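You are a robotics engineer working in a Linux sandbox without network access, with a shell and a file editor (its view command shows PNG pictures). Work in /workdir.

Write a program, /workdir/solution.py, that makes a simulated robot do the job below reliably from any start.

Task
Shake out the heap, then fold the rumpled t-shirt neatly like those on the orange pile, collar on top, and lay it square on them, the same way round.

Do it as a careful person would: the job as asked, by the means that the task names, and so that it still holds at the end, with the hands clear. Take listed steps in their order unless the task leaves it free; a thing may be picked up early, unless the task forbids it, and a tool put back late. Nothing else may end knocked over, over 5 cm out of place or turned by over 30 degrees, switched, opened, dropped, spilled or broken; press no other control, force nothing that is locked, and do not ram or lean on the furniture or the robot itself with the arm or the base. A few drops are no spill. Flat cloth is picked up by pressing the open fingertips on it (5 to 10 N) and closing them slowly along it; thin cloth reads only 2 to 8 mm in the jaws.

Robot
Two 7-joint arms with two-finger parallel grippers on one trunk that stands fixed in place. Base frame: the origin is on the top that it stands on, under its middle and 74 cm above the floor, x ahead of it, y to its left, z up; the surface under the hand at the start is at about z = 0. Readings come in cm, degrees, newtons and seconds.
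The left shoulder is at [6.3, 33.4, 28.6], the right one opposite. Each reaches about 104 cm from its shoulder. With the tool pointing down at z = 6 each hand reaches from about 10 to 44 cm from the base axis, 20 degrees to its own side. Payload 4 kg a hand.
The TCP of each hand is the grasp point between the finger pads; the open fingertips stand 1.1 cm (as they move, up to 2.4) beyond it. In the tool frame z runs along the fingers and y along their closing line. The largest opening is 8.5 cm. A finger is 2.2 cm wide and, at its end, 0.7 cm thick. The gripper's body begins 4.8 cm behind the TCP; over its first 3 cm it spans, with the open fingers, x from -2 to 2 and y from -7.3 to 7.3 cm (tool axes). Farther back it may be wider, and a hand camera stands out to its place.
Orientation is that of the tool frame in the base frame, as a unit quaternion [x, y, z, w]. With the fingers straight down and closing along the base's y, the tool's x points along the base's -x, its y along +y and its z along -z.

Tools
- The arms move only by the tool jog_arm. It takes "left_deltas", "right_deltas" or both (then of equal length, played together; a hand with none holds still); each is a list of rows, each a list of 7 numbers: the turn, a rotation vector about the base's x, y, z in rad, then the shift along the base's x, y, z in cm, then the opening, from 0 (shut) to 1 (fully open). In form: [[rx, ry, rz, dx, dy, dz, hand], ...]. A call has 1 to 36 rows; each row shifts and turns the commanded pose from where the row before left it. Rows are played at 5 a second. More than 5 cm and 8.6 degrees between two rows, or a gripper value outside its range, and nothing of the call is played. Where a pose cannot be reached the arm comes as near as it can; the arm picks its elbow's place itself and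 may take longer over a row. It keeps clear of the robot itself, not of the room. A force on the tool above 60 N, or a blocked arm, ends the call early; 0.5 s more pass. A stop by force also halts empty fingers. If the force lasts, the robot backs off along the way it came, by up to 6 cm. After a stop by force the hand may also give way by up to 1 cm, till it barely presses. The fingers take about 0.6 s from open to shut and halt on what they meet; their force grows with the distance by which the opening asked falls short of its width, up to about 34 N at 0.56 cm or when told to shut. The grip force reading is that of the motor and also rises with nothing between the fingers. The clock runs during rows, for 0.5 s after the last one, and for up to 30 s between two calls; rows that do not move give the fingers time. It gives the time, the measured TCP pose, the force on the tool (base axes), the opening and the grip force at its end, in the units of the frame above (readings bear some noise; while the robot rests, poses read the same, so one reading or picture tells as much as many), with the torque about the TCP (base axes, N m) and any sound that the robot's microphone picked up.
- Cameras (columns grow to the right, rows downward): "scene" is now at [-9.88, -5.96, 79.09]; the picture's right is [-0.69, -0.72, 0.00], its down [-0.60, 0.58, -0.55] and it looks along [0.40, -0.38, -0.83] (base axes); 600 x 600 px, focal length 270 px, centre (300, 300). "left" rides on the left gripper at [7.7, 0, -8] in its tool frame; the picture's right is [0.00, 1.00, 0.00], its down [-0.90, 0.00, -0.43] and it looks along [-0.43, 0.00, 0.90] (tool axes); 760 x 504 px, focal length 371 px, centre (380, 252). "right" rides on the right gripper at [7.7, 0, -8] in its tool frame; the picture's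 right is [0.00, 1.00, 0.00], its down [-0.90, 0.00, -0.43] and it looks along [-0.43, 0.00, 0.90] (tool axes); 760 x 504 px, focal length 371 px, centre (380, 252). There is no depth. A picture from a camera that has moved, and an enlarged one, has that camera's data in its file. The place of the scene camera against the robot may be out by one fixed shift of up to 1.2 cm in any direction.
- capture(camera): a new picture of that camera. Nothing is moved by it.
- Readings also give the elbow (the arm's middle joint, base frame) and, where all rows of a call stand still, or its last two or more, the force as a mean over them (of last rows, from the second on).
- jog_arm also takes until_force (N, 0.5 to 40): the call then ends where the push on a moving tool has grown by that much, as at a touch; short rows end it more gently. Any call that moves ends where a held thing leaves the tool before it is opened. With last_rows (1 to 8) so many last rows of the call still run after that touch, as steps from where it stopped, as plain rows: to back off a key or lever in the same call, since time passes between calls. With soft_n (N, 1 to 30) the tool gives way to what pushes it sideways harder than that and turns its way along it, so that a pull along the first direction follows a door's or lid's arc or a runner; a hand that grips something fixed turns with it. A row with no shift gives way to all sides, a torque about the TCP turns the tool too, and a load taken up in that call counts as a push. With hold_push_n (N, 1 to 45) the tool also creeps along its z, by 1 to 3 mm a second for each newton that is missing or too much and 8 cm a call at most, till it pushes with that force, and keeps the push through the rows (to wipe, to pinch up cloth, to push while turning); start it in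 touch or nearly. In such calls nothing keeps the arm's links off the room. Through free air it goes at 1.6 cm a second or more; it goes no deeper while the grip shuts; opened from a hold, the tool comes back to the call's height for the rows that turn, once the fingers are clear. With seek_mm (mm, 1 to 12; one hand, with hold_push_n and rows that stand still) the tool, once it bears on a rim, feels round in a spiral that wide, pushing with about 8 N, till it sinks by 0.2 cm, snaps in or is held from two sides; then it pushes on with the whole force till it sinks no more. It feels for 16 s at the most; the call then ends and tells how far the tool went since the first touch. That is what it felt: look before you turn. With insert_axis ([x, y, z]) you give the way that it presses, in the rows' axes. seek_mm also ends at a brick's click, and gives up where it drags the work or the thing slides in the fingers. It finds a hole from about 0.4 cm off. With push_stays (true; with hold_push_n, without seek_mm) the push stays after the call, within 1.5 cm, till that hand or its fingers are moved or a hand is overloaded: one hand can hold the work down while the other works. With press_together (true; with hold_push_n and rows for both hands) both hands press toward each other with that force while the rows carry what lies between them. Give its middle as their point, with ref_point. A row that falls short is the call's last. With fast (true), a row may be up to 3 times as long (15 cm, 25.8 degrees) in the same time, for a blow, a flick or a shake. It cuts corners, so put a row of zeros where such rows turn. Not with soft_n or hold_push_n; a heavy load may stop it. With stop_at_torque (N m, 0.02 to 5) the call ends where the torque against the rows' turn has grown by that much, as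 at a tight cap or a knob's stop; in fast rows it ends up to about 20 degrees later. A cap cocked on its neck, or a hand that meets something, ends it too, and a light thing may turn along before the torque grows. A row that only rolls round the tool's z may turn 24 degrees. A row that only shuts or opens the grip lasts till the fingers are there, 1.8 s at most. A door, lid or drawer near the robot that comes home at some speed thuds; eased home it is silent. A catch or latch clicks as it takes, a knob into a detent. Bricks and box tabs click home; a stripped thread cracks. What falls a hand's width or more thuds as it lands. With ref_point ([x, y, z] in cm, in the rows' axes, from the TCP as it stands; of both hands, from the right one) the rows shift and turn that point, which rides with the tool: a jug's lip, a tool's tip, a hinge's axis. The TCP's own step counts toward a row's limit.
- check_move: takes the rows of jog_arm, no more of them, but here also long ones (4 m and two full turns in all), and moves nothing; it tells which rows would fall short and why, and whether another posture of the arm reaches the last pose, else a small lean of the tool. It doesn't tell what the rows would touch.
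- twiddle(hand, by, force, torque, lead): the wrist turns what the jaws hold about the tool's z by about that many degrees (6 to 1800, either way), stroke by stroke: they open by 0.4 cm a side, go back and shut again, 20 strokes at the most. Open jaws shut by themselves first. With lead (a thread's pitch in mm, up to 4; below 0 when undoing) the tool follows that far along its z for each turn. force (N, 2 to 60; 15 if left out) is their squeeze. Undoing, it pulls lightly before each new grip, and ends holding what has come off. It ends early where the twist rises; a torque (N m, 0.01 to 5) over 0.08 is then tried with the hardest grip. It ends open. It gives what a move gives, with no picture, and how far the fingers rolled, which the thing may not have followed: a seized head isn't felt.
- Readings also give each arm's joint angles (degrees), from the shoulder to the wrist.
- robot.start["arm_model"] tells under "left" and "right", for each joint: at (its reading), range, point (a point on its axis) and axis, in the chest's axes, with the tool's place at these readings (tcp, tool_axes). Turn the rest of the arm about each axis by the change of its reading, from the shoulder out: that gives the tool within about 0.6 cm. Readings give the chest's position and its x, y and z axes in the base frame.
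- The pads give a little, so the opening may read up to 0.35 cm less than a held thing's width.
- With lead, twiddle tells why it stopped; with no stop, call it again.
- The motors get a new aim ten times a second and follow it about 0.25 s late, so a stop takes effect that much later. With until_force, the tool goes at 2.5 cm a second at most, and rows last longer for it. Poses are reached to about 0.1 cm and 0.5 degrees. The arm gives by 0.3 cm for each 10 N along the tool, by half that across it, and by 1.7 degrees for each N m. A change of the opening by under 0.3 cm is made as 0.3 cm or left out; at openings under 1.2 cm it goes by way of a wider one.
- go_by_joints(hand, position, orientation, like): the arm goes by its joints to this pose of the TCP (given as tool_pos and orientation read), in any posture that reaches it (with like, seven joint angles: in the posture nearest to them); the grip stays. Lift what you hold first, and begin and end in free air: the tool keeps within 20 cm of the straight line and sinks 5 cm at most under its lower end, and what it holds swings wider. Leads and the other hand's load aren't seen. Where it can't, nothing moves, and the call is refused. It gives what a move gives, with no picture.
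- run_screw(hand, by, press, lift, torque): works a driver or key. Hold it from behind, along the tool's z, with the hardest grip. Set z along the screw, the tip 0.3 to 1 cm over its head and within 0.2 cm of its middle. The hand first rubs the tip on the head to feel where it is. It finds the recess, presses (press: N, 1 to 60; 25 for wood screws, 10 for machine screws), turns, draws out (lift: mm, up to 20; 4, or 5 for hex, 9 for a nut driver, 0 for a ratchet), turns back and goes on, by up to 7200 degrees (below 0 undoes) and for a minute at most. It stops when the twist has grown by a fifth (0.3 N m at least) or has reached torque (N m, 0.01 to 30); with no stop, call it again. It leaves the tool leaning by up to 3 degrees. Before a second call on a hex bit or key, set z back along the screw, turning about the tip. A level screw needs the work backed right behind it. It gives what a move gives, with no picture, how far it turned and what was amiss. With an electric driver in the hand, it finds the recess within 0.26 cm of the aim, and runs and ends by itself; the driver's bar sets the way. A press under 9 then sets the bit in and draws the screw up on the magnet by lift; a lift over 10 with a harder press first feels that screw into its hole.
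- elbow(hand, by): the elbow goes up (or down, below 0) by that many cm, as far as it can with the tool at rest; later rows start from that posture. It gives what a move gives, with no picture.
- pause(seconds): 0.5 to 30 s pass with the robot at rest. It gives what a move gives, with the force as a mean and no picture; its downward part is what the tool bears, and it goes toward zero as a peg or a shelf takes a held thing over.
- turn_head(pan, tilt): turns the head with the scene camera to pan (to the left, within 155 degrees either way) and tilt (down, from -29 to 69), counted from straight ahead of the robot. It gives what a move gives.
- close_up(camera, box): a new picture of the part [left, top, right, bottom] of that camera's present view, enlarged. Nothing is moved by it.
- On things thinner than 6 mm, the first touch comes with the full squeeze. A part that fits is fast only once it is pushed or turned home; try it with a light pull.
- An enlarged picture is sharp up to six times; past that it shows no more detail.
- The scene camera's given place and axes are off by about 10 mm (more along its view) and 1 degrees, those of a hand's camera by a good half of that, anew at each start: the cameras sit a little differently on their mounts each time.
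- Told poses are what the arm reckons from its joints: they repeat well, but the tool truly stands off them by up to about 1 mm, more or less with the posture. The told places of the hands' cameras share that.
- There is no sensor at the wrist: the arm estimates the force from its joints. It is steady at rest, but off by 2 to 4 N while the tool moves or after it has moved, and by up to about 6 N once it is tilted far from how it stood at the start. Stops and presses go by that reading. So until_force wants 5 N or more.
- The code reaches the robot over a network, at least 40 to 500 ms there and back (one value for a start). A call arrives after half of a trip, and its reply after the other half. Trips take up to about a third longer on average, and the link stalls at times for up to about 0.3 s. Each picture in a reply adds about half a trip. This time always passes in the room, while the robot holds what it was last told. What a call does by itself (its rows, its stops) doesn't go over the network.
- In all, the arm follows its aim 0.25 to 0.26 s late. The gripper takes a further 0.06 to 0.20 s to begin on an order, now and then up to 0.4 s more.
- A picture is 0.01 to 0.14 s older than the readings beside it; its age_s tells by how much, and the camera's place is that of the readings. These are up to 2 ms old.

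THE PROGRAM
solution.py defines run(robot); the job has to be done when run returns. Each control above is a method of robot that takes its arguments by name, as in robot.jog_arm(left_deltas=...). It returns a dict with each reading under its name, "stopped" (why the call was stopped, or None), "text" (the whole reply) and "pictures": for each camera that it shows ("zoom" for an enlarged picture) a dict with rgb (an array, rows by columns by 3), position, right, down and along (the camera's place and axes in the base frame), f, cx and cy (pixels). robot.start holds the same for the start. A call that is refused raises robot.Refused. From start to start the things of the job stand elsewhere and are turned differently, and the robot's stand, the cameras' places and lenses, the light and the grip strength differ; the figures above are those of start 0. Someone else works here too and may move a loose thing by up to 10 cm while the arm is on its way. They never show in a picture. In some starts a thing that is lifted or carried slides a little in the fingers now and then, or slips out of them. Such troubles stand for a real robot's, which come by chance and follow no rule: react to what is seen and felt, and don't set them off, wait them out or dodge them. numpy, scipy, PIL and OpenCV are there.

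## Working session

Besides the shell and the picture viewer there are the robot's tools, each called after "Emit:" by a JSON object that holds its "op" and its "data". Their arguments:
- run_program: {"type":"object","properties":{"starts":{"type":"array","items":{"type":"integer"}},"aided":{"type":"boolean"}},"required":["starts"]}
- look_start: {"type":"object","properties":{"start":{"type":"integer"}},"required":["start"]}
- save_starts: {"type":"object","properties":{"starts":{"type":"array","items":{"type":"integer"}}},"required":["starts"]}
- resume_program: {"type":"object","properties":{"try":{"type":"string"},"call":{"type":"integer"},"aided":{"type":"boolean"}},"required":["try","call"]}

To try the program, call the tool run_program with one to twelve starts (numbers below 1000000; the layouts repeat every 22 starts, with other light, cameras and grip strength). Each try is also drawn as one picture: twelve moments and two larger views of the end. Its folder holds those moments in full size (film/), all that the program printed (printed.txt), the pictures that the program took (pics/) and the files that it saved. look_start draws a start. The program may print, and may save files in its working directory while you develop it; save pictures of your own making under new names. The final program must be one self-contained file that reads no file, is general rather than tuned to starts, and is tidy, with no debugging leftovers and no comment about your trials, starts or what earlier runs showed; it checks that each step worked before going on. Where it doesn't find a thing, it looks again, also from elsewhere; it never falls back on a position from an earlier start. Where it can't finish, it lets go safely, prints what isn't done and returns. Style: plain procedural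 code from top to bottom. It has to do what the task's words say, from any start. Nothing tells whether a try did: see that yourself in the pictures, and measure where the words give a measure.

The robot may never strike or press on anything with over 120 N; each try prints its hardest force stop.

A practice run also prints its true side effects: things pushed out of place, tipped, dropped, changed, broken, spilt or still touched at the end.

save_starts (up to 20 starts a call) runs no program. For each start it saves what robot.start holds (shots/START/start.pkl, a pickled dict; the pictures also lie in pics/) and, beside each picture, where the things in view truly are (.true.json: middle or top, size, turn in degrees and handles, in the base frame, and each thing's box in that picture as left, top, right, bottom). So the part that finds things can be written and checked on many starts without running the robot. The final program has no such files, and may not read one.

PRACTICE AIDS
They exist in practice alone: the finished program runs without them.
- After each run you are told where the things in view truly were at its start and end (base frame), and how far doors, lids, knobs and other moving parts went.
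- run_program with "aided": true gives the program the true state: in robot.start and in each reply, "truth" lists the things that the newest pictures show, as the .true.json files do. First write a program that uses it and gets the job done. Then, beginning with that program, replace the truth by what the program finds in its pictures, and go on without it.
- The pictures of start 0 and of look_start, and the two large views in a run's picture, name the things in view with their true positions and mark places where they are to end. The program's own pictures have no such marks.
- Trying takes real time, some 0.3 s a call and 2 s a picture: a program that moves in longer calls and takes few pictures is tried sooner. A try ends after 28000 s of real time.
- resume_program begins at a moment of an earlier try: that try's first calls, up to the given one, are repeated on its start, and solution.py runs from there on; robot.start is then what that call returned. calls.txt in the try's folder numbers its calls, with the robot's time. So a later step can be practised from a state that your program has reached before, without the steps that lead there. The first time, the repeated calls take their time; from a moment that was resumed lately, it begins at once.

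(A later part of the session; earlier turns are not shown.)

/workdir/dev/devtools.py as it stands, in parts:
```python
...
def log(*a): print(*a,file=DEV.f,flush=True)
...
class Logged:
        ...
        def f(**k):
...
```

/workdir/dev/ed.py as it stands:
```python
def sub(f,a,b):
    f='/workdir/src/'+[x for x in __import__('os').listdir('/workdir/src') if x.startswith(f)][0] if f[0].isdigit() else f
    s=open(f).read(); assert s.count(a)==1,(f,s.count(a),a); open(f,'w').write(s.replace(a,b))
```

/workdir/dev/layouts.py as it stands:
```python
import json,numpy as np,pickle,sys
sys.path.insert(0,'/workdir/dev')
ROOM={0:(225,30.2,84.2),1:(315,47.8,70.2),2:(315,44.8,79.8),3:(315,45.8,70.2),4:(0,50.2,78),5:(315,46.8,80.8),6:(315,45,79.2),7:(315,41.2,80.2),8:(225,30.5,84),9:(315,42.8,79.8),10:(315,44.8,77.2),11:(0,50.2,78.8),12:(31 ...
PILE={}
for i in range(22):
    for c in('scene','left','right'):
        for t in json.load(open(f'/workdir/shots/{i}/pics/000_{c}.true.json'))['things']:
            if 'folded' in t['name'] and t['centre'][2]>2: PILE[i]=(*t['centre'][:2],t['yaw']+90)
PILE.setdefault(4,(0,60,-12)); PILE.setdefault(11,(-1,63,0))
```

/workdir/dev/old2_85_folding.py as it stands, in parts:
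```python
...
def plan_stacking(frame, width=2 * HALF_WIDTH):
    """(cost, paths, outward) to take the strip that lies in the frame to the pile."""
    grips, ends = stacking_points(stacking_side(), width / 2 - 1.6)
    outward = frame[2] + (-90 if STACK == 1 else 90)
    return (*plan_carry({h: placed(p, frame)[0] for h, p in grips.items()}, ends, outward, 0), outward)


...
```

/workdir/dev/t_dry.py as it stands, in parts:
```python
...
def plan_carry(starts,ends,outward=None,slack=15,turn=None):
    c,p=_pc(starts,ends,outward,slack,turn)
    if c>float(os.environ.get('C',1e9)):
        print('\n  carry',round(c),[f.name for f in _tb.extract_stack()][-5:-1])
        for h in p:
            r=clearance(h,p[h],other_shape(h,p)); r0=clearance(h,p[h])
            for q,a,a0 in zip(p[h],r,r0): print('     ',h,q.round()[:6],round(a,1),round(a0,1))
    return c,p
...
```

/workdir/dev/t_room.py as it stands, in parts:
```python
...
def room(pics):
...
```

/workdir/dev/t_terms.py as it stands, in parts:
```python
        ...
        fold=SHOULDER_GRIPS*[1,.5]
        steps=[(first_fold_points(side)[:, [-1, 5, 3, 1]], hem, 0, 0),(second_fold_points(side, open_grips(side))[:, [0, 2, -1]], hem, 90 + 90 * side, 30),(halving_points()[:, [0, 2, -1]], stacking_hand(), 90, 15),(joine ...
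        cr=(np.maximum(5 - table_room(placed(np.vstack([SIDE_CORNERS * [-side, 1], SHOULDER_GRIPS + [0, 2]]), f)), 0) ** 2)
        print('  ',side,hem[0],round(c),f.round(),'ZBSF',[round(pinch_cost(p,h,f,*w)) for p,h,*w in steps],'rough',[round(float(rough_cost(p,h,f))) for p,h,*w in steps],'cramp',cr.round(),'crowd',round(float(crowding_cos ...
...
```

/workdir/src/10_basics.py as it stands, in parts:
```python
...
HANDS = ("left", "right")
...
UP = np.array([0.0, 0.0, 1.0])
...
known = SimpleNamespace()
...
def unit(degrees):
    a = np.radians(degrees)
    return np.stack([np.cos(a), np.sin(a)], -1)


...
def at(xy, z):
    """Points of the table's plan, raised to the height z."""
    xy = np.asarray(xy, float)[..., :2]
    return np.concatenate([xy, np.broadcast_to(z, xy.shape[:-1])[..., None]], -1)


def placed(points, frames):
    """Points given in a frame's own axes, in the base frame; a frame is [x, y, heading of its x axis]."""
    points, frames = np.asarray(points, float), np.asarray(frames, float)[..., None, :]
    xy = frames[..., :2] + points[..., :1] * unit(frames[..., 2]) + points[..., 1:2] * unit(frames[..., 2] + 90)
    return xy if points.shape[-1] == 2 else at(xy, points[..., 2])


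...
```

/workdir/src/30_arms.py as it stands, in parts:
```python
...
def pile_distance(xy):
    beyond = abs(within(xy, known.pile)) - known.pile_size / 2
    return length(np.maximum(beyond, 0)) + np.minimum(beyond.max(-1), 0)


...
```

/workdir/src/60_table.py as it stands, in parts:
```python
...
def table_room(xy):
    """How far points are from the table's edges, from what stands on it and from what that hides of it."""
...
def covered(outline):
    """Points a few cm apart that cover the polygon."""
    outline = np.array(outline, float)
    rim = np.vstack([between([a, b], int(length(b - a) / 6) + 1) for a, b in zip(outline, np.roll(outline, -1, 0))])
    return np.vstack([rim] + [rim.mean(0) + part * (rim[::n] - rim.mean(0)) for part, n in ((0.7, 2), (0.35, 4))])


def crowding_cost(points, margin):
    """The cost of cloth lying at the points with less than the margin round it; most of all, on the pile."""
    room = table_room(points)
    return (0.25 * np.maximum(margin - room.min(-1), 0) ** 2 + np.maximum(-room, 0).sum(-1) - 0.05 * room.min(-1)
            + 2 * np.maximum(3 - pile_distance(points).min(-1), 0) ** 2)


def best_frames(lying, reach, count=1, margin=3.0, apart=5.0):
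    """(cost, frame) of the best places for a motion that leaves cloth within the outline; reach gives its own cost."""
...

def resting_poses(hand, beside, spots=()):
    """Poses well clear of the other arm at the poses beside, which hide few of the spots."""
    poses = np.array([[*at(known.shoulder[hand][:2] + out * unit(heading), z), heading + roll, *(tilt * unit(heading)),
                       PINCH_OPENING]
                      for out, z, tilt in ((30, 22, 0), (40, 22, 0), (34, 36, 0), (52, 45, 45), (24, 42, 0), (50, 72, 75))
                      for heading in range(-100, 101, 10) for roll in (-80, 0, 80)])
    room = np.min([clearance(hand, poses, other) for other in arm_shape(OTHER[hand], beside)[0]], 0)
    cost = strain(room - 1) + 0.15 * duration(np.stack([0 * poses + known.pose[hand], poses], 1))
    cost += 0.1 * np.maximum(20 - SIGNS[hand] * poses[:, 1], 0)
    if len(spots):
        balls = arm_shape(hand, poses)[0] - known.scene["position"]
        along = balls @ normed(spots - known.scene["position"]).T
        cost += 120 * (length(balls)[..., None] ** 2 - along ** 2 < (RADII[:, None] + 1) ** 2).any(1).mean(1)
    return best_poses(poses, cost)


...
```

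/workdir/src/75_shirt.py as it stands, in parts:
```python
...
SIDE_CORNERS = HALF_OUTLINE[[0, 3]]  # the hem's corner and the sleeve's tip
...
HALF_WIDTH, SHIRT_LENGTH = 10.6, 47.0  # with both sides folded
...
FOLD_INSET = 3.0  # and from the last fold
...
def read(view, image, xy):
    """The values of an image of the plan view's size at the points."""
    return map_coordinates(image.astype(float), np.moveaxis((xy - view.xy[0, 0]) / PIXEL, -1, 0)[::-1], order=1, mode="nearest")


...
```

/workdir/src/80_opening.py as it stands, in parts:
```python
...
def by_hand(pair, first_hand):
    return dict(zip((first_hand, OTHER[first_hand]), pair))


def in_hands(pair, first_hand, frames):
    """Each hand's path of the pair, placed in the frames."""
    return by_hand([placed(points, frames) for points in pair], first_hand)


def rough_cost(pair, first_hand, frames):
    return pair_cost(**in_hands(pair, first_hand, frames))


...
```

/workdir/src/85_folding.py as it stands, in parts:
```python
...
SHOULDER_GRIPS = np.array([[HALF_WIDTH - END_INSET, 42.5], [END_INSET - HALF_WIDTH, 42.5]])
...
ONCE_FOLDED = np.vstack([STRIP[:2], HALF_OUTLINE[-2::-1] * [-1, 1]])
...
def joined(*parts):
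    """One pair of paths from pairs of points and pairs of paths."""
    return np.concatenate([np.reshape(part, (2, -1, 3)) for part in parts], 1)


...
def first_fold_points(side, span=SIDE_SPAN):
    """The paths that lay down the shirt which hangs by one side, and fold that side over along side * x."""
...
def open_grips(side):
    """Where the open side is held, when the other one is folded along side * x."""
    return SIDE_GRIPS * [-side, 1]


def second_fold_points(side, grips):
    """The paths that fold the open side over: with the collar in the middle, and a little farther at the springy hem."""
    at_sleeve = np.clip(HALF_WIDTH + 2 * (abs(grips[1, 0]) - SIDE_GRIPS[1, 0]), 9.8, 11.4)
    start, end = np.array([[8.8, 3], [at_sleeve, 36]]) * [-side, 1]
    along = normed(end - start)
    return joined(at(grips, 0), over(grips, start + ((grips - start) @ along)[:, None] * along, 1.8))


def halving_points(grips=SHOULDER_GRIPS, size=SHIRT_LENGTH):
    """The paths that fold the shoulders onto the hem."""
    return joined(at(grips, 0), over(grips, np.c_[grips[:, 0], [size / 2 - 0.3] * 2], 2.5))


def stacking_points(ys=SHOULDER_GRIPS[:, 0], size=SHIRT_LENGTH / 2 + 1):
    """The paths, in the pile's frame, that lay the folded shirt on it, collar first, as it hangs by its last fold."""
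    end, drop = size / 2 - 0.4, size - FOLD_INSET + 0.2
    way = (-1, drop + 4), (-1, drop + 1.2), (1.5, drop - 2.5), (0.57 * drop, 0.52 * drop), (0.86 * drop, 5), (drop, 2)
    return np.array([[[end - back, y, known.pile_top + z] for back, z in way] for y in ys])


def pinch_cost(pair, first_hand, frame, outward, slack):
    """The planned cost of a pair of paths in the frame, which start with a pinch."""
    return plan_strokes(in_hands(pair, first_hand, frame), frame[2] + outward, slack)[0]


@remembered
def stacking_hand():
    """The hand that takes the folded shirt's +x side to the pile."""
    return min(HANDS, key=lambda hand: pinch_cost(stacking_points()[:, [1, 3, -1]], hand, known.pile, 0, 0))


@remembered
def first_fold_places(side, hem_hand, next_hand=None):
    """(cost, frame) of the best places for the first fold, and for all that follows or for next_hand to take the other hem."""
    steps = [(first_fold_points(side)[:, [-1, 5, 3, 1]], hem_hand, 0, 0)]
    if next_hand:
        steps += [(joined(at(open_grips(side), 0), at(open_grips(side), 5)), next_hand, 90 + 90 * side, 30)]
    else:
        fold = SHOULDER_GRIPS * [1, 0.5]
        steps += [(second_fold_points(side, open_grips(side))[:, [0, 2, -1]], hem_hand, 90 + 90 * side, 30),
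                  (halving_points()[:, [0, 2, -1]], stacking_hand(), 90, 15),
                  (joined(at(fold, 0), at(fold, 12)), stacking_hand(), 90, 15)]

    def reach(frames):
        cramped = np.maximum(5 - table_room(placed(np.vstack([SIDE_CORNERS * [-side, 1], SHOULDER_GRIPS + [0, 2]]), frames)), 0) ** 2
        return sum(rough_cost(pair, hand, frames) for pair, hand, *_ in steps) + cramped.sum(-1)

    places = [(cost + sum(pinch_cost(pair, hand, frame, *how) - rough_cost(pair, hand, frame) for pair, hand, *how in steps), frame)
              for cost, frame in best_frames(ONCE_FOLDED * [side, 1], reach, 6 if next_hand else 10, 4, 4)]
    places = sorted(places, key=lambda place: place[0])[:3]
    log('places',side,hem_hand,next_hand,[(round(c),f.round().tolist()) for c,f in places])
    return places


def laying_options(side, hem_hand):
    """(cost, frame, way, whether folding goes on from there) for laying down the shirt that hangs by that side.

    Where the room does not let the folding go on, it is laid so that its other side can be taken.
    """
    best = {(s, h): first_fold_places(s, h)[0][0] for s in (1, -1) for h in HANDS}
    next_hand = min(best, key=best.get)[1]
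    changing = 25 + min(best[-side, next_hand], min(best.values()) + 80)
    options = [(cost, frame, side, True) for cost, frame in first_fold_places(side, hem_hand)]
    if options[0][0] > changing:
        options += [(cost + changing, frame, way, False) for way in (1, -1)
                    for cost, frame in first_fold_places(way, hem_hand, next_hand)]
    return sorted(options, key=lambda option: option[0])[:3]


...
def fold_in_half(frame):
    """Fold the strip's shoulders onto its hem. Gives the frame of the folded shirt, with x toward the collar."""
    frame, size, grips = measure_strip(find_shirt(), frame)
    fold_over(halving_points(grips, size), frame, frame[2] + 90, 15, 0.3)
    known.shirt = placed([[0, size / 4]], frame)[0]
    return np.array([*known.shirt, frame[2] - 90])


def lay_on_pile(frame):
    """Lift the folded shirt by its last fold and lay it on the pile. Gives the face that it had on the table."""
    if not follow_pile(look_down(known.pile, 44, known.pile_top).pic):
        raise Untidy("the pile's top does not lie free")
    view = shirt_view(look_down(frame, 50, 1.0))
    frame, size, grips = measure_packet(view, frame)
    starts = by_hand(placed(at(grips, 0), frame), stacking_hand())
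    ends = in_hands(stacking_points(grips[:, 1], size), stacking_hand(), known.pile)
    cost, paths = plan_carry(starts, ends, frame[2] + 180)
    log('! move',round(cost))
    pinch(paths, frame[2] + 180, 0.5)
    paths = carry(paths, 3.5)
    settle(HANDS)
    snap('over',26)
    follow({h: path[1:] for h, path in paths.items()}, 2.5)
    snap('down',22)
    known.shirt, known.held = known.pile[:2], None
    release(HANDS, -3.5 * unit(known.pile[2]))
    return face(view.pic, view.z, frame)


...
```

View /workdir/view/m.png

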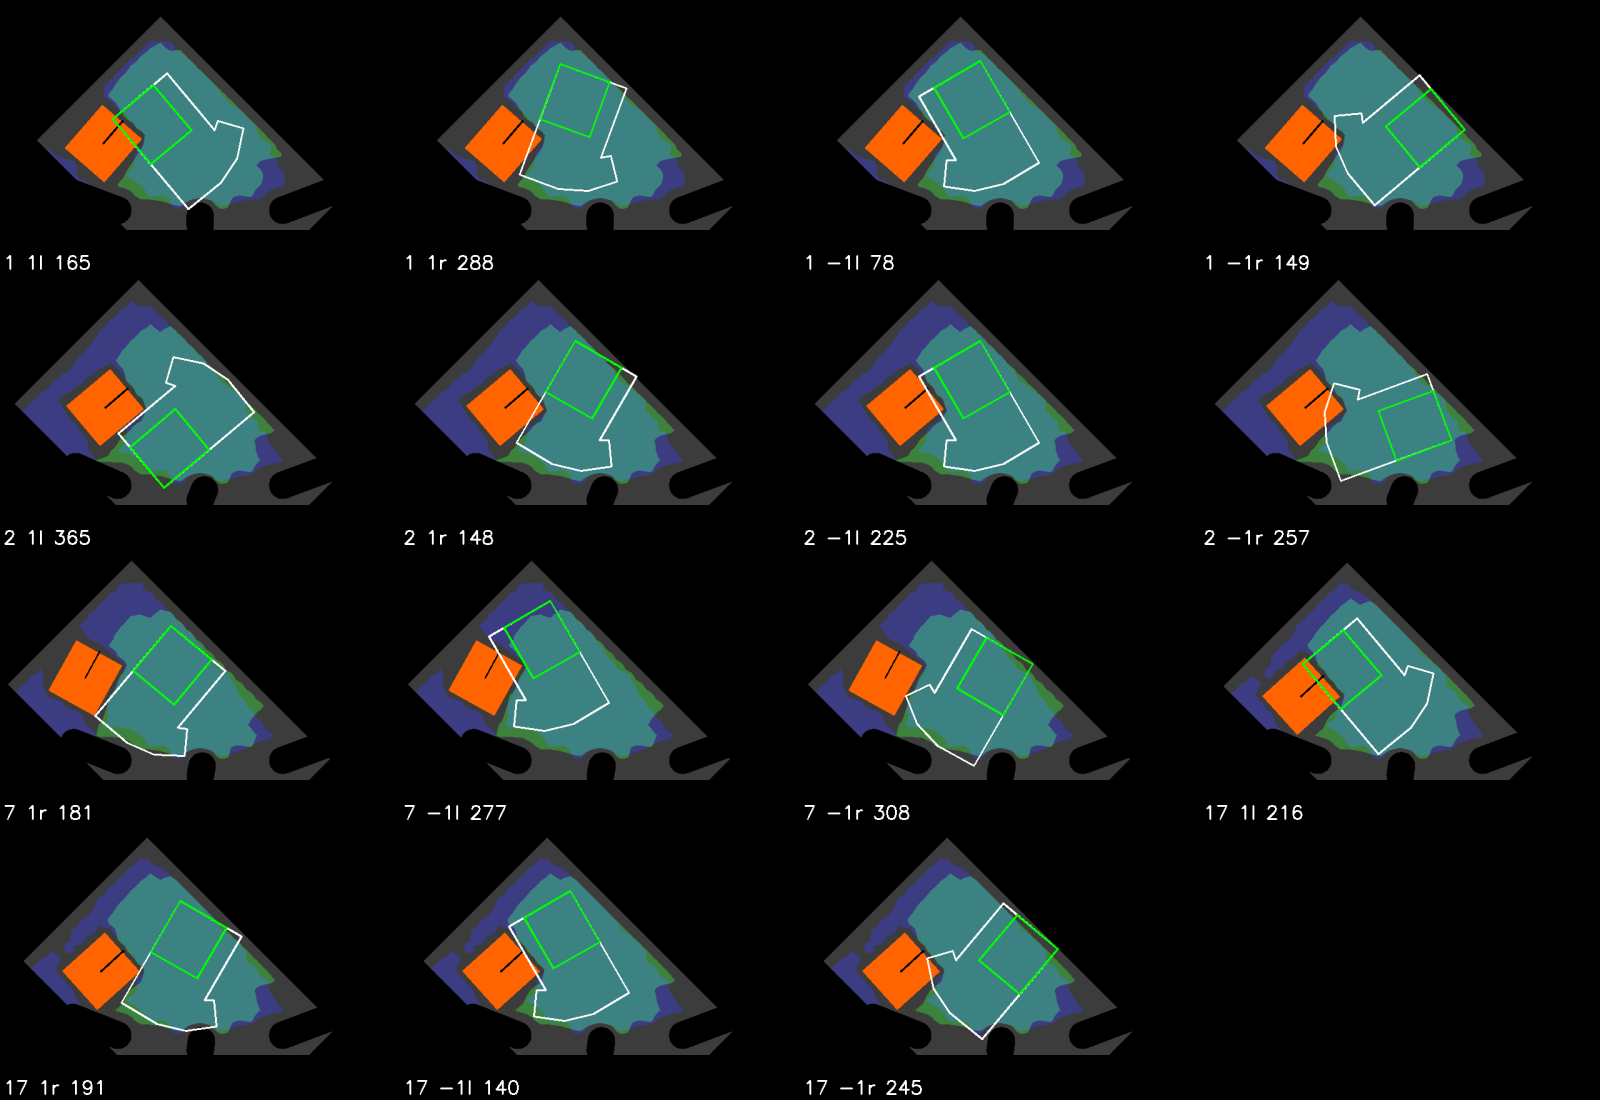

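```bash
cd /workdir; cat dev/t_chk.py | head -40; grep -h "^first fold" runs/01[56]_start*/log.txt | wc -l; python3 dev/t_chk.py 015 016 2>&1 | cut -c1-200 | head -70
```

```text
# t_chk.py RUNS: the checks on saved views
exec(open('/workdir/dev/t_sheet.py').read().split("if __name__")[0])
import re
def log(*a):
    if str(a[0]).startswith('!'): print(name,*[round(x,1) if isinstance(x,float) else x for x in a])
for run in sys.argv[1:]:
  for d in sorted(glob.glob(f'/workdir/runs/{run}_start*')):
    n=0; seen=set()
    for l in open(d+'/log.txt'):
        m=re.match(r'\[(\d+) ',l); n=int(m[1]) if m else n
        if l.startswith('first fold'): side=int(l.split()[2])
        m=re.match(r'FRAME (\w+) \[(.*)\]',l)
        if m and m[1] in('z','strip') and (m[1],m[2]) not in seen and glob.glob(f'{d}/view_{n:03d}_{m[1]}.pkl'):
            seen.add((m[1],m[2])); frame=np.array(m[2].split(),float); name=d.split('start')[-1]+f' {n}'
            v,shirt=load(f'{d}/view_{n:03d}_{m[1]}.pkl'); v=shirt_view(v)
            try: open_side(v,frame,side) if m[1]=='z' else measure_strip(v,frame)
            except Failed as e: print('    ',e)
17
0 107 ! open True [-0.5  1. ] 0.0 [17.  3.] [27.5 37.1] 46.2 0.0 True
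0 116 ! strip [22.1 21.5] wide 22.5 len 47.5 shoulders [45.9 47. ]
13 97 ! open True [0.8 2.5] 4.0 [15.5  4.8] [22.5 41.1] 37.0 0.0 False
13 106 ! strip [19.6 20.5] wide 20.7 len 43.6 shoulders [37.9 43.6]
     the sides are not folded neatly
17 103 ! open False [-0.   0.4] 0.0 [13.1  1.5] [27.1 31.8] 45.0 14.8 False
17 127 ! open True [-1.3 -2.9] -1.0 [15.2  3.6] [25.4 34.2] 46.5 0.0 True
17 139 ! strip [18.1 20.1] wide 21.7 len 48.0 shoulders [46.9 47.3]
20 135 ! open True [1.4 1.1] 2.0 [17.2  3. ] [25.8 36.8] 43.7 0.0 True
20 144 ! strip [19.7 20.6] wide 21.9 len 47.9 shoulders [43.9 46.9]
6 104 ! open True [3.3 0.5] 5.0 [8.6 5.9] [26.6 32.7] 43.8 0.0 False
6 113 ! strip [15.3 20.8] wide 21.7 len 45.4 shoulders [43.7 45.4]
7 111 ! open True [-4.7 -0. ] -8.0 [14.8  1. ] [32.3 30. ] 40.7 0.0 False
7 123 ! strip [17.2 24.7] wide 32.4 len 48.2 shoulders [46.5 46.9]
     the sides are not folded neatly
8 101 ! open True [-2.5 -1.1] -2.0 [20.7  4.2] [28.5 37.8] 47.7 0.0 True
8 110 ! strip [21.  21.8] wide 24.1 len 48.8 shoulders [48.  46.5]
22 84 ! open True [-0.9  0.5] -1.0 [18.7  4.1] [27.9 37.1] 46.4 0.0 True
22 92 ! strip [22.1 20.8] wide 22.4 len 47.3 shoulders [46.6 45.9]
22 184 ! strip [23.2 20.3] wide 23.2 len 47.4 shoulders [46.  45.8]
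27 111 ! open True [-1.1  1. ] 2.0 [15.  4.] [25.5 37. ] 44.8 0.0 True
27 118 ! strip [23.6 19.9] wide 23.9 len 47.3 shoulders [44.6 46. ]
30 105 ! open True [0.  0.4] 2.0 [14.7  2.2] [28.1 34.1] 44.7 0.0 True
30 112 ! strip [22.4 21. ] wide 23.0 len 46.0 shoulders [44.1 44.5]
31 100 ! open False [ 0.  -0.8] 0.0 [17.1  1.6] [29.  33.7] 43.6 0.0 False
31 123 ! open True [-0.5 -0.8] -1.0 [18.2  2.6] [28.3 35.3] 44.8 0.0 True
31 131 ! strip [21.3 19.6] wide 21.4 len 46.5 shoulders [45.1 45.7]
39 132 ! open True [ 1.8 -0.5] -1.0 [14.5  1.8] [26.2 34.5] 36.1 0.0 False
39 140 ! strip [23.2 22.3] wide 24.2 len 46.1 shoulders [36.3 45.1]
     the sides are not folded neatly
40 78 ! open True [-0.3  0.5] -1.0 [15.9  1.8] [27.2 31.8] 43.5 0.0 True
40 86 ! strip [23.1 22. ] wide 24.7 len 46.0 shoulders [43.9 43.8]
     the sides are not folded neatly
42 136 ! open True [-1.3 -1.1] -5.0 [15.2  3. ] [22.2 37.1] 40.9 0.0 False
42 146 ! strip [23.5 19.9] wide 23.8 len 44.3 shoulders [43.4 41. ]
```

```bash
cd /workdir; for d in runs/01[56]_start*; do grep -h "^first fold" $d/log.txt | sed "s|^first fold|${d#runs/}|" | cut -c1-110; done; python3 - <<'E'
import sys; sys.path.insert(0,'dev')
from layouts import *
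for i in range(22):
    r=ROOM[i]; p=np.array(PILE[i]); u=lambda a:np.array([np.cos(np.radians(a)),np.sin(np.radians(a))])
    print(i,r,p.round(),'b,e',round(r[1]-p[:2]@u(r[0])),round(r[2]-p[:2]@u(r[0]+90)), 'rel',round((p[2]-r[0]+90)%180-90))
E
```

```text
015_start0 1 right 115 [ 14.3 -23.7 300. ] span 37.03842990341582 side 1 True
015_start13 1 left 120 [58.9 22.7 90. ] span 34.07326696722638 side 1 True
015_start17 -1 right 259 [ 19.    9.6 310. ] span 37.03842990341582 side 1 False
015_start17 -1 left 118 [ 60.3  21.2 120. ] span 36.71175906399237 side -1 True
015_start20 1 right 100 [59.   3.6 50. ] span 37.03842990341582 side 1 True
015_start6 1 right 173 [57.   1.6 50. ] span 37.03842990341582 side 1 True
015_start7 1 left 192 [ 50.6  31.5 100. ] span 37.03842990341582 side 1 True
015_start8 -1 right 141 [ 14.3 -21.7 330. ] span 37.03842990341582 side -1 True
016_start22 -1 right 70 [ 16.3 -25.7 330. ] span 37.03842990341582 side -1 True
016_start22 -1 right 70 [ 16.3 -25.7 330. ] span 37.03842990341582 side -1 True
016_start27 1 left 68 [ 13.   26.4 230. ] span 37.03842990341582 side 1 True
016_start30 1 right 86 [ 16.3 -21.7 300. ] span 37.03842990341582 side 1 True
016_start31 1 left 101 [ 57.3  40.8 130. ] span 36.46591613689233 side 1 True
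016_start31 -1 left 80 [ 58.4  21.2 120. ] span 37.03842990341582 side -1 True
016_start39 -1 right 190 [54.4 -5.  40. ] span 36.549749049618896 side -1 True
016_start40 -1 right 75 [ 16.3 -25.7 330. ] span 36.569120320265995 side -1 True
016_start42 -1 left 87 [ 60.8  19.9 110. ] span 36.24949060988825 side -1 True
0 (225, 30.2, 84.2) [ 50. -26. 232.] b,e 47 31 rel 7
1 (315, 47.8, 70.2) [ 33.  39. -41.] b,e 52 20 rel 4
2 (315, 44.8, 79.8) [ 37.  38. -50.] b,e 46 27 rel -5
3 (315, 45.8, 70.2) [ 34.  41. -40.] b,e 50 17 rel 5
4 (0, 50.2, 78) [  0  60 -12] b,e 50 18 rel -12
5 (315, 46.8, 80.8) [ 39.  48. -44.] b,e 53 19 rel 1
6 (315, 45, 79.2) [ 38.  44. -69.] b,e 49 21 rel -24
7 (315, 41.2, 80.2) [ 39.  46. -29.] b,e 46 20 rel 16
8 (225, 30.5, 84) [ 55. -25. 204.] b,e 52 28 rel -21
9 (315, 42.8, 79.8) [ 34.  43. -40.] b,e 50 25 rel 5
10 (315, 44.8, 77.2) [ 33.  41. -49.] b,e 50 25 rel -4
11 (0, 50.2, 78.8) [-1 63  0] b,e 51 16 rel 0
12 (315, 45.8, 70.2) [ 37.  37. -46.] b,e 46 18 rel -1
13 (315, 44.8, 79.8) [ 42.  43. -32.] b,e 46 19 rel 13
14 (225, 30.2, 84.2) [ 55. -21. 228.] b,e 55 31 rel 3
15 (315, 44.2, 78.8) [ 40.  41. -36.] b,e 45 22 rel 9
16 (315, 44.8, 79.8) [ 35.  44. -64.] b,e 51 23 rel -19
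17 (315, 45.2, 75.2) [ 32.  40. -48.] b,e 51 25 rel -3
18 (225, 30, 84.2) [ 48. -26. 228.] b,e 45 32 rel 3
19 (315, 45.2, 79.8) [ 35.  36. -56.] b,e 46 29 rel -11
20 (315, 45, 80.2) [ 40.  44. -37.] b,e 48 20 rel 8
21 (315, 45.2, 79.2) [ 35.  39. -57.] b,e 48 27 rel -12
```

```bash
cd /workdir; cat > /tmp/e.py <<'E'
exec(open('/workdir/dev/ed.py').read())
s=open('/workdir/src/85_folding.py').read()
a=s.index('@remembered\ndef first_fold_places'); b=s.index('def laying_options')
s=s[:a]+'''@remembered
def first_fold_places(side, hem_hand, next_hand=None):
    """(cost, frame) of the best places for the first fold, and for all that follows or for next_hand to take the other hem."""
    outline, fold = ONCE_FOLDED * [side, 1], SHOULDER_GRIPS * [1, 0.5]
    steps = [(first_fold_points(side)[:, [-1, 5, 3, 1]], [hem_hand], 0, 0)]
    if next_hand:
        steps += [(joined(at(open_grips(side), 0), at(open_grips(side), 5)), [next_hand], 90 + 90 * side, 30)]
    else:
        steps += [(second_fold_points(side, open_grips(side))[:, [0, 2, -1]], HANDS, 90 + 90 * side, 30),
                  (halving_points()[:, [0, 2, -1]], HANDS, 90, 15),
                  (joined(at(fold, 0), at(fold, 12)), [stacking_hand()], 90, 15)]

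    def cramped(frames):
        corners = placed(np.vstack([SIDE_CORNERS * [-side, 1], SHOULDER_GRIPS + [0, 2]]), frames)
        return (np.maximum(4 - table_room(corners), 0) ** 2).sum(-1)

    def reach(frames):
        costs = [np.min([rough_cost(pair, hand, frames) for hand in hands], 0) for pair, hands, *_ in steps]
        return 0.3 * costs[0] + sum(costs[1:]) + cramped(frames)

    def planned(frame):
        arms = sum(pinch_cost(pair, min(hands, key=lambda hand: rough_cost(pair, hand, frame)), frame, *how)
                   for pair, hands, *how in steps)
        return 0.6 * arms + cramped(frame) + crowding_cost(placed(covered(outline), frame), 4)

    places = sorted(((planned(frame), frame) for _, frame in best_frames(outline, reach, 6 if next_hand else 12, 4, 5)),
                    key=lambda place: place[0])[:3]
    places[0] = refined(planned, *places[0], outline.mean(0))
    log('places',side,hem_hand,next_hand,[(round(c),f.round().tolist()) for c,f in places])
    return places


'''+s[b:]
open('/workdir/src/85_folding.py','w').write(s)
sub('60','''def resting_poses(''','''def refined(cost_of, cost, frame, middle):
    """(cost, frame) after shifting the frame and turning it about the middle in small steps, as long as that pays."""
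    steps = [*at(1.5 * unit(np.arange(0, 360, 60)), 0), 4 * UP, -4 * UP]
    for _ in range(40):
        for step in steps:
            tried = frame + step
            tried[:2] += placed([middle], frame)[0] + step[:2] - placed([middle], tried)[0]
            tried_cost = cost_of(tried)
            if tried_cost < cost - 1:
                cost, frame, steps = tried_cost, tried, sorted(steps, key=lambda other: -other @ step)
                break
        else:
            break
    return cost, frame


def resting_poses(''')
sub('/workdir/dev/t_terms.py',"(halving_points()[:, [0, 2, -1]], stacking_hand(), 90, 15)","(halving_points()[:, [0, 2, -1]], min(HANDS,key=lambda h:rough_cost(halving_points()[:, [0, 2, -1]],h,f)), 90, 15)")
sub('/workdir/dev/t_terms.py',"np.maximum(5 -","np.maximum(4 -")
E
python3 /tmp/e.py; time python3 dev/t_terms.py 1 2 7 17
```

```text
layout 1 stack hand left [ 32.7  38.8 -41. ]
   1 l 121 [ 53.  29. 130.] ZBSF [84, 6, 12, 8] rough [160, 0, 8, 3] cramp [0. 0. 0. 0.] crowd 55
   1 r 62 [56. -3. 60.] ZBSF [23, 14, 45, 7] rough [75, 3, 4, 2] cramp [4. 0. 0. 0.] crowd 5
   -1 l 67 [ 59.  20. 130.] ZBSF [47, 11, 20, 14] rough [81, 0, 2, 2] cramp [1. 0. 0. 0.] crowd 11
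   -1 r 84 [ 43. -22.  40.] ZBSF [31, 13, 44, 10] rough [91, 41, 11, 2] cramp [16.  0.  0.  2.] crowd 7
layout 2 stack hand left [ 37.1  38.1 -50. ]
   1 l 90 [ 11.  23. 214.] ZBSF [80, 10, 21, 17] rough [208, 4, 61, 47] cramp [6. 0. 0. 0.] crowd 6
   1 r 98 [56. -1. 60.] ZBSF [40, 16, 41, 7] rough [136, 27, 4, 2] cramp [17.  1.  0.  0.] crowd 17
   -1 l 166 [ 65.  22. 116.] ZBSF [54, 7, 71, 12] rough [95, 11, 2, 2] cramp [0. 0. 0. 0.] crowd 80
   -1 r 250 [ 25. -19.  10.] ZBSF [134, 10, 99, 86] rough [284, 1, 22, 5] cramp [0. 0. 0. 0.] crowd 52
layout 7 stack hand left [ 38.9  46.  -29. ]
   1 l 83 [ 11.  28. 216.] ZBSF [50, 17, 26, 37] rough [220, 130, 90, 50] cramp [2. 0. 0. 0.] crowd 2
   1 r 156 [55.  8. 70.] ZBSF [104, 17, 109, 6] rough [192, 3, 42, 2] cramp [11.  0.  0.  0.] crowd 3
   -1 l 148 [ 63.  26. 114.] ZBSF [50, 13, 61, 14] rough [53, 13, 3, 2] cramp [0. 0. 0. 0.] crowd 66
   -1 r 155 [ 41. -12.  30.] ZBSF [53, 21, 67, 6] rough [161, 66, 17, 3] cramp [24.  8.  0.  0.] crowd 35
layout 17 stack hand left [ 31.6  39.7 -48. ]
   1 l 179 [ 56.  27. 110.] ZBSF [134, 3, 28, 24] rough [220, 2, 3, 39] cramp [0. 0. 0. 0.] crowd 66
   1 r 96 [55. -2. 60.] ZBSF [40, 17, 53, 7] rough [131, 7, 5, 2] cramp [11.  0.  0.  0.] crowd 13
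   -1 l 68 [ 60.  22. 126.] ZBSF [46, 10, 29, 18] rough [77, 1, 2, 2] cramp [0. 0. 0. 0.] crowd 6
   -1 r 154 [ 49. -15.  50.] ZBSF [57, 13, 63, 15] rough [78, 16, 10, 2] cramp [ 5. 10.  0.  0.] crowd 50
real	1m19.663s
user	1m19.070s
sys	0m0.758s
```

View /workdir/view/m.png

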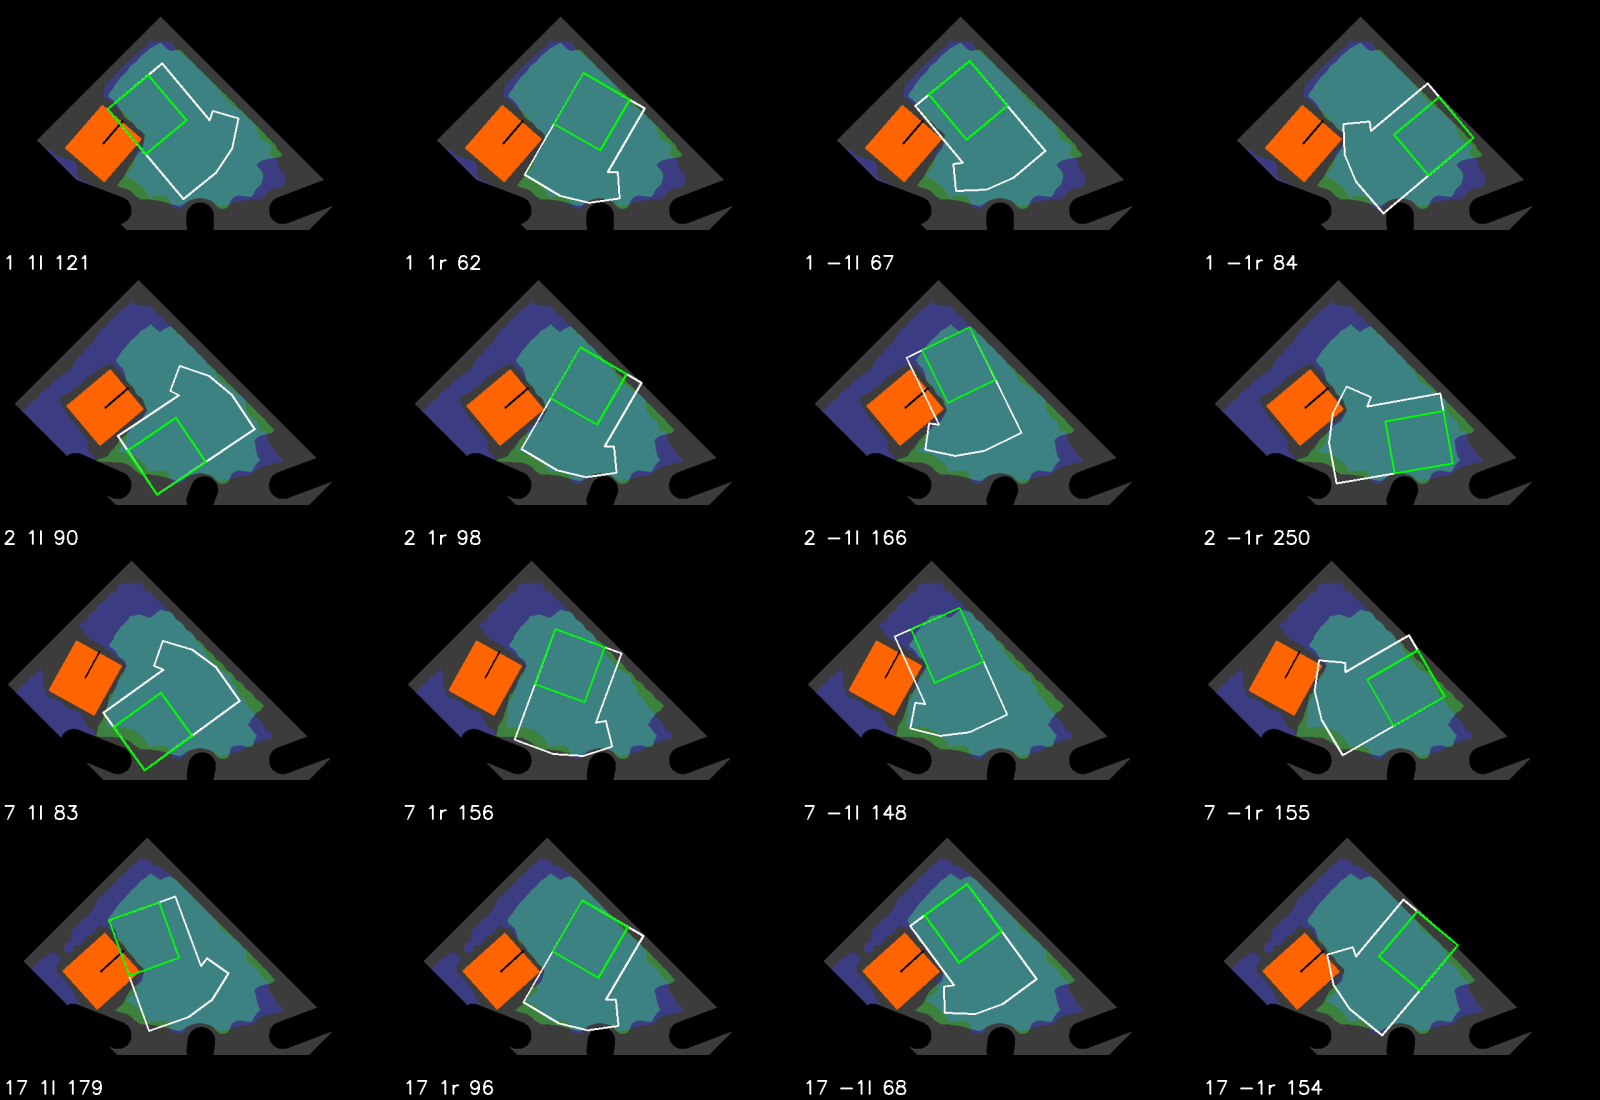

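```bash
cd /workdir; cat > /tmp/e.py <<'E'
exec(open('/workdir/dev/ed.py').read())
sub('60','''    room = table_room(points)
    return (0.25 * np.maximum(margin - room.min(-1), 0) ** 2 + np.maximum(-room, 0).sum(-1) - 0.05 * room.min(-1)
            + 2 * np.maximum(3 - pile_distance(points).min(-1), 0) ** 2)
''','''    room, from_pile = table_room(points), pile_distance(points).min(-1)
    return (0.25 * np.maximum(margin - room.min(-1), 0) ** 2 + np.maximum(-room, 0).sum(-1) - 0.05 * room.min(-1)
            + 2 * np.maximum(3 - from_pile, 0) ** 2 + 20 * np.maximum(-from_pile, 0))
''')
sub('85','''@remembered
def first_fold_places''','''def plan_stacking(frame, size, grips):
    """(cost, paths) to take the folded shirt, which lies in the frame with x toward its collar, to the pile."""
    starts = by_hand(placed(at(grips, 0), frame), stacking_hand())
    return plan_carry(starts, in_hands(stacking_points(grips[:, 1], size), stacking_hand(), known.pile), frame[2] + 180)


def halved(frame, size=SHIRT_LENGTH):
    """The frame of the folded shirt, with x toward the collar, that comes from a strip in the frame."""
    return np.array([*placed([[0, size / 4]], frame)[0], frame[2] - 90])


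@remembered
def first_fold_places''')
sub('85','''                    key=lambda place: place[0])[:3]
    places[0] = refined(planned, *places[0], outline.mean(0))
''','''                    key=lambda place: place[0])[:4]
    places[0] = refined(planned, *places[0], outline.mean(0))
    if not next_hand:
        grips = np.c_[[FOLD_INSET - SHIRT_LENGTH / 4] * 2, SHOULDER_GRIPS[:, 0]]
        stacking = np.array([plan_stacking(halved(frame), SHIRT_LENGTH / 2, grips)[0] for _, frame in places])
        log('places stacking',stacking)
        places = sorted(((cost + 0.3 * more, frame) for (cost, frame), more in zip(places, stacking)), key=lambda place: place[0])
''')
sub('85','''    known.shirt = placed([[0, size / 4]], frame)[0]
    return np.array([*known.shirt, frame[2] - 90])
''','''    known.shirt = halved(frame, size)[:2]
    return halved(frame, size)
''')
sub('85','''    starts = by_hand(placed(at(grips, 0), frame), stacking_hand())
    ends = in_hands(stacking_points(grips[:, 1], size), stacking_hand(), known.pile)
    cost, paths = plan_carry(starts, ends, frame[2] + 180)
''','''    cost, paths = plan_stacking(frame, size, grips)
''')
sub('/workdir/dev/t_terms.py',"ims=[]","ims=[]\ndef log(*a):\n    if a[0]=='places stacking': print('  ',a[1].round(),end='')")
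E
python3 /tmp/e.py; (python3 dev/t_terms.py 1 2 7 17 > /tmp/a.txt; cp view/m.png view/m1.png ) & python3 dev/t_terms.py 0 8 6 19 13 > /tmp/b.txt; wait; cat /tmp/a.txt /tmp/b.txt | cut -c1-170
```

```text
layout 1 stack hand left [ 32.7  38.8 -41. ]
   [20. 24. 94. 27.]   1 l 171 [ 52.  29. 134.] ZBSF [68, 9, 13, 10] rough [206, 0, 25, 2] cramp [0. 0. 0. 0.] crowd 105
   [ 23.  25.  23. 956.]   1 r 69 [56. -3. 60.] ZBSF [23, 14, 45, 7] rough [75, 3, 4, 2] cramp [4. 0. 0. 0.] crowd 5
   [37. 24. 35. 20.]   -1 l 78 [ 59.  20. 130.] ZBSF [47, 11, 20, 14] rough [81, 0, 2, 2] cramp [1. 0. 0. 0.] crowd 11
   [ 55.  29. 774.  29.]   -1 r 101 [ 43. -22.  40.] ZBSF [31, 13, 44, 10] rough [91, 41, 11, 2] cramp [16.  0.  0.  2.] crowd 7
layout 2 stack hand left [ 37.1  38.1 -50. ]
   [ 92.  92. 444.  14.]   1 l 117 [ 11.  23. 214.] ZBSF [80, 10, 21, 17] rough [208, 4, 61, 47] cramp [6. 0. 0. 0.] crowd 6
   [  13.   18. 1111.   15.]   1 r 102 [56. -1. 60.] ZBSF [40, 16, 41, 7] rough [136, 27, 4, 2] cramp [17.  1.  0.  0.] crowd 17
   [17. 28. 18. 27.]   -1 l 166 [ 58.  14. 110.] ZBSF [69, 11, 84, 9] rough [121, 6, 2, 2] cramp [0. 0. 0. 0.] crowd 57
   [ 97.  76.  15. 624.]   -1 r 310 [ 25. -19.  10.] ZBSF [134, 10, 99, 86] rough [284, 1, 22, 5] cramp [0. 0. 0. 0.] crowd 84
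layout 7 stack hand left [ 38.9  46.  -29. ]
   [100.  25.  57.  24.]   1 l 113 [ 11.  28. 216.] ZBSF [50, 17, 26, 37] rough [220, 130, 90, 50] cramp [2. 0. 0. 0.] crowd 2
   [26. 38. 36. 39.]   1 r 164 [55.  8. 70.] ZBSF [104, 17, 109, 6] rough [192, 3, 42, 2] cramp [11.  0.  0.  0.] crowd 3
   [ 58. 113. 126.  60.]   -1 l 188 [ 63.  24. 110.] ZBSF [52, 14, 110, 13] rough [93, 14, 2, 2] cramp [0. 0. 0. 0.] crowd 57
   [ 48.  29. 253.  46.]   -1 r 171 [ 38. -14.  26.] ZBSF [82, 18, 73, 9] rough [222, 66, 18, 4] cramp [27.  3.  0.  0.] crowd 18
layout 17 stack hand left [ 31.6  39.7 -48. ]
   [68. 27. 24. 16.]   1 l 203 [ 10.  21. 210.] ZBSF [207, 13, 32, 12] rough [301, 6, 82, 40] cramp [11.  0.  0.  0.] crowd 14
   [  15. 1166. 1110.   14.]   1 r 100 [55. -2. 60.] ZBSF [40, 17, 53, 7] rough [131, 7, 5, 2] cramp [11.  0.  0.  0.] crowd 13
   [20. 34. 18. 56.]   -1 l 87 [ 61.  21. 120.] ZBSF [47, 7, 40, 12] rough [36, 4, 2, 2] cramp [0. 0. 0. 0.] crowd 17
   [ 98.  23. 109.  43.]   -1 r 254 [ 25. -19.  10.] ZBSF [130, 7, 85, 86] rough [266, 1, 23, 5] cramp [0. 0. 1. 0.] crowd 39
layout 0 stack hand right [ 49.7 -25.7 232. ]
   [27. 32. 34. 14.]   1 l 158 [ 12.  22. 210.] ZBSF [81, 6, 28, 7] rough [182, 1, 37, 2] cramp [33. 29.  0.  0.] crowd 14
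   [14. 12. 14. 12.]   1 r 127 [ 14. -20. 300.] ZBSF [22, 13, 11, 8] rough [31, 4, 2, 2] cramp [ 9.  6.  1. 30.] crowd 45
   [19. 21. 23. 31.]   -1 l 134 [ 15. -25. 330.] ZBSF [141, 68, 12, 12] rough [402, 287, 11, 3] cramp [0. 0. 5. 0.] crowd 20
   [19. 23. 21. 21.]   -1 r 66 [ 15. -27. 334.] ZBSF [53, 7, 13, 12] rough [193, 1, 16, 4] cramp [0. 0. 0. 0.] crowd 9
layout 8 stack hand right [ 54.9 -25.  204. ]
   [19. 21. 33. 13.]   1 l 138 [ 12.  21. 210.] ZBSF [97, 5, 14, 7] rough [183, 0, 32, 2] cramp [25. 21.  0.  0.] crowd 13
   [13. 14. 12. 29.]   1 r 85 [ 15. -23. 300.] ZBSF [35, 9, 11, 8] rough [75, 2, 3, 4] cramp [ 0.  0.  0. 13.] crowd 29
   [19. 14. 20. 11.]   -1 l 105 [ 16. -24. 330.] ZBSF [99, 55, 12, 10] rough [381, 287, 9, 3] cramp [ 0.  0. 11.  0.] crowd 12
   [19. 19. 19. 23.]   -1 r 52 [ 15. -28. 330.] ZBSF [29, 9, 12, 12] rough [211, 2, 15, 4] cramp [0. 4. 0. 0.] crowd 5
layout 6 stack hand left [ 38.2  43.5 -69. ]
   [206. 477. 142. 307.]   1 l 124 [ 11.  25. 214.] ZBSF [62, 11, 17, 13] rough [205, 5, 58, 47] cramp [0. 0. 0. 0.] crowd 1
   [19. 19. 18. 18.]   1 r 79 [60.  3. 60.] ZBSF [24, 10, 24, 5] rough [83, 22, 8, 2] cramp [16.  0.  0.  0.] crowd 19
   [ 23.  23.  26. 503.]   -1 l 73 [ 61.  18. 110.] ZBSF [57, 10, 31, 9] rough [79, 10, 2, 2] cramp [0. 0. 0. 0.] crowd 1
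   [27. 29. 24. 27.]   -1 r 101 [ 47. -15.  50.] ZBSF [47, 8, 47, 15] rough [61, 6, 7, 2] cramp [2. 7. 0. 0.] crowd 14
layout 19 stack hand left [ 35.3  35.9 -56. ]
   [73. 17. 20. 81.]   1 l 199 [ 10.  21. 210.] ZBSF [206, 15, 32, 12] rough [300, 9, 82, 40] cramp [8. 0. 0. 0.] crowd 10
   [  16. 1110.   35.   17.]   1 r 109 [55. -3. 60.] ZBSF [33, 18, 54, 7] rough [126, 30, 5, 2] cramp [17.  1.  0.  0.] crowd 18
   [17. 59. 17. 30.]   -1 l 189 [ 59.  13. 108.] ZBSF [96, 10, 90, 9] rough [157, 7, 2, 2] cramp [0. 0. 0. 0.] crowd 61
   [103.  20. 330.  18.]   -1 r 447 [ 60.  15. 120.] ZBSF [476, 81, 120, 59] rough [538, 160, 3, 2] cramp [4. 0. 0. 0.] crowd 12
layout 13 stack hand left [ 42.2  43.3 -32. ]
   [ 21.  55. 156.  23.]   1 l 67 [59. 10. 70.] ZBSF [30, 22, 53, 6] rough [148, 97, 4, 2] cramp [1. 0. 0. 0.] crowd 2
   [23. 33. 35. 34.]   1 r 55 [61.  5. 60.] ZBSF [27, 8, 15, 5] rough [62, 5, 6, 2] cramp [10.  0.  0.  0.] crowd 5
   [40. 24. 24. 49.]   -1 l 144 [ 58.  17. 120.] ZBSF [49, 20, 76, 16] rough [50, 6, 2, 2] cramp [13.  0.  0.  0.] crowd 24
   [  41.   29. 1817.   41.]   -1 r 84 [ 47. -13.  50.] ZBSF [46, 9, 45, 14] rough [68, 1, 4, 2] cramp [0. 2. 0. 0.] crowd 2
```

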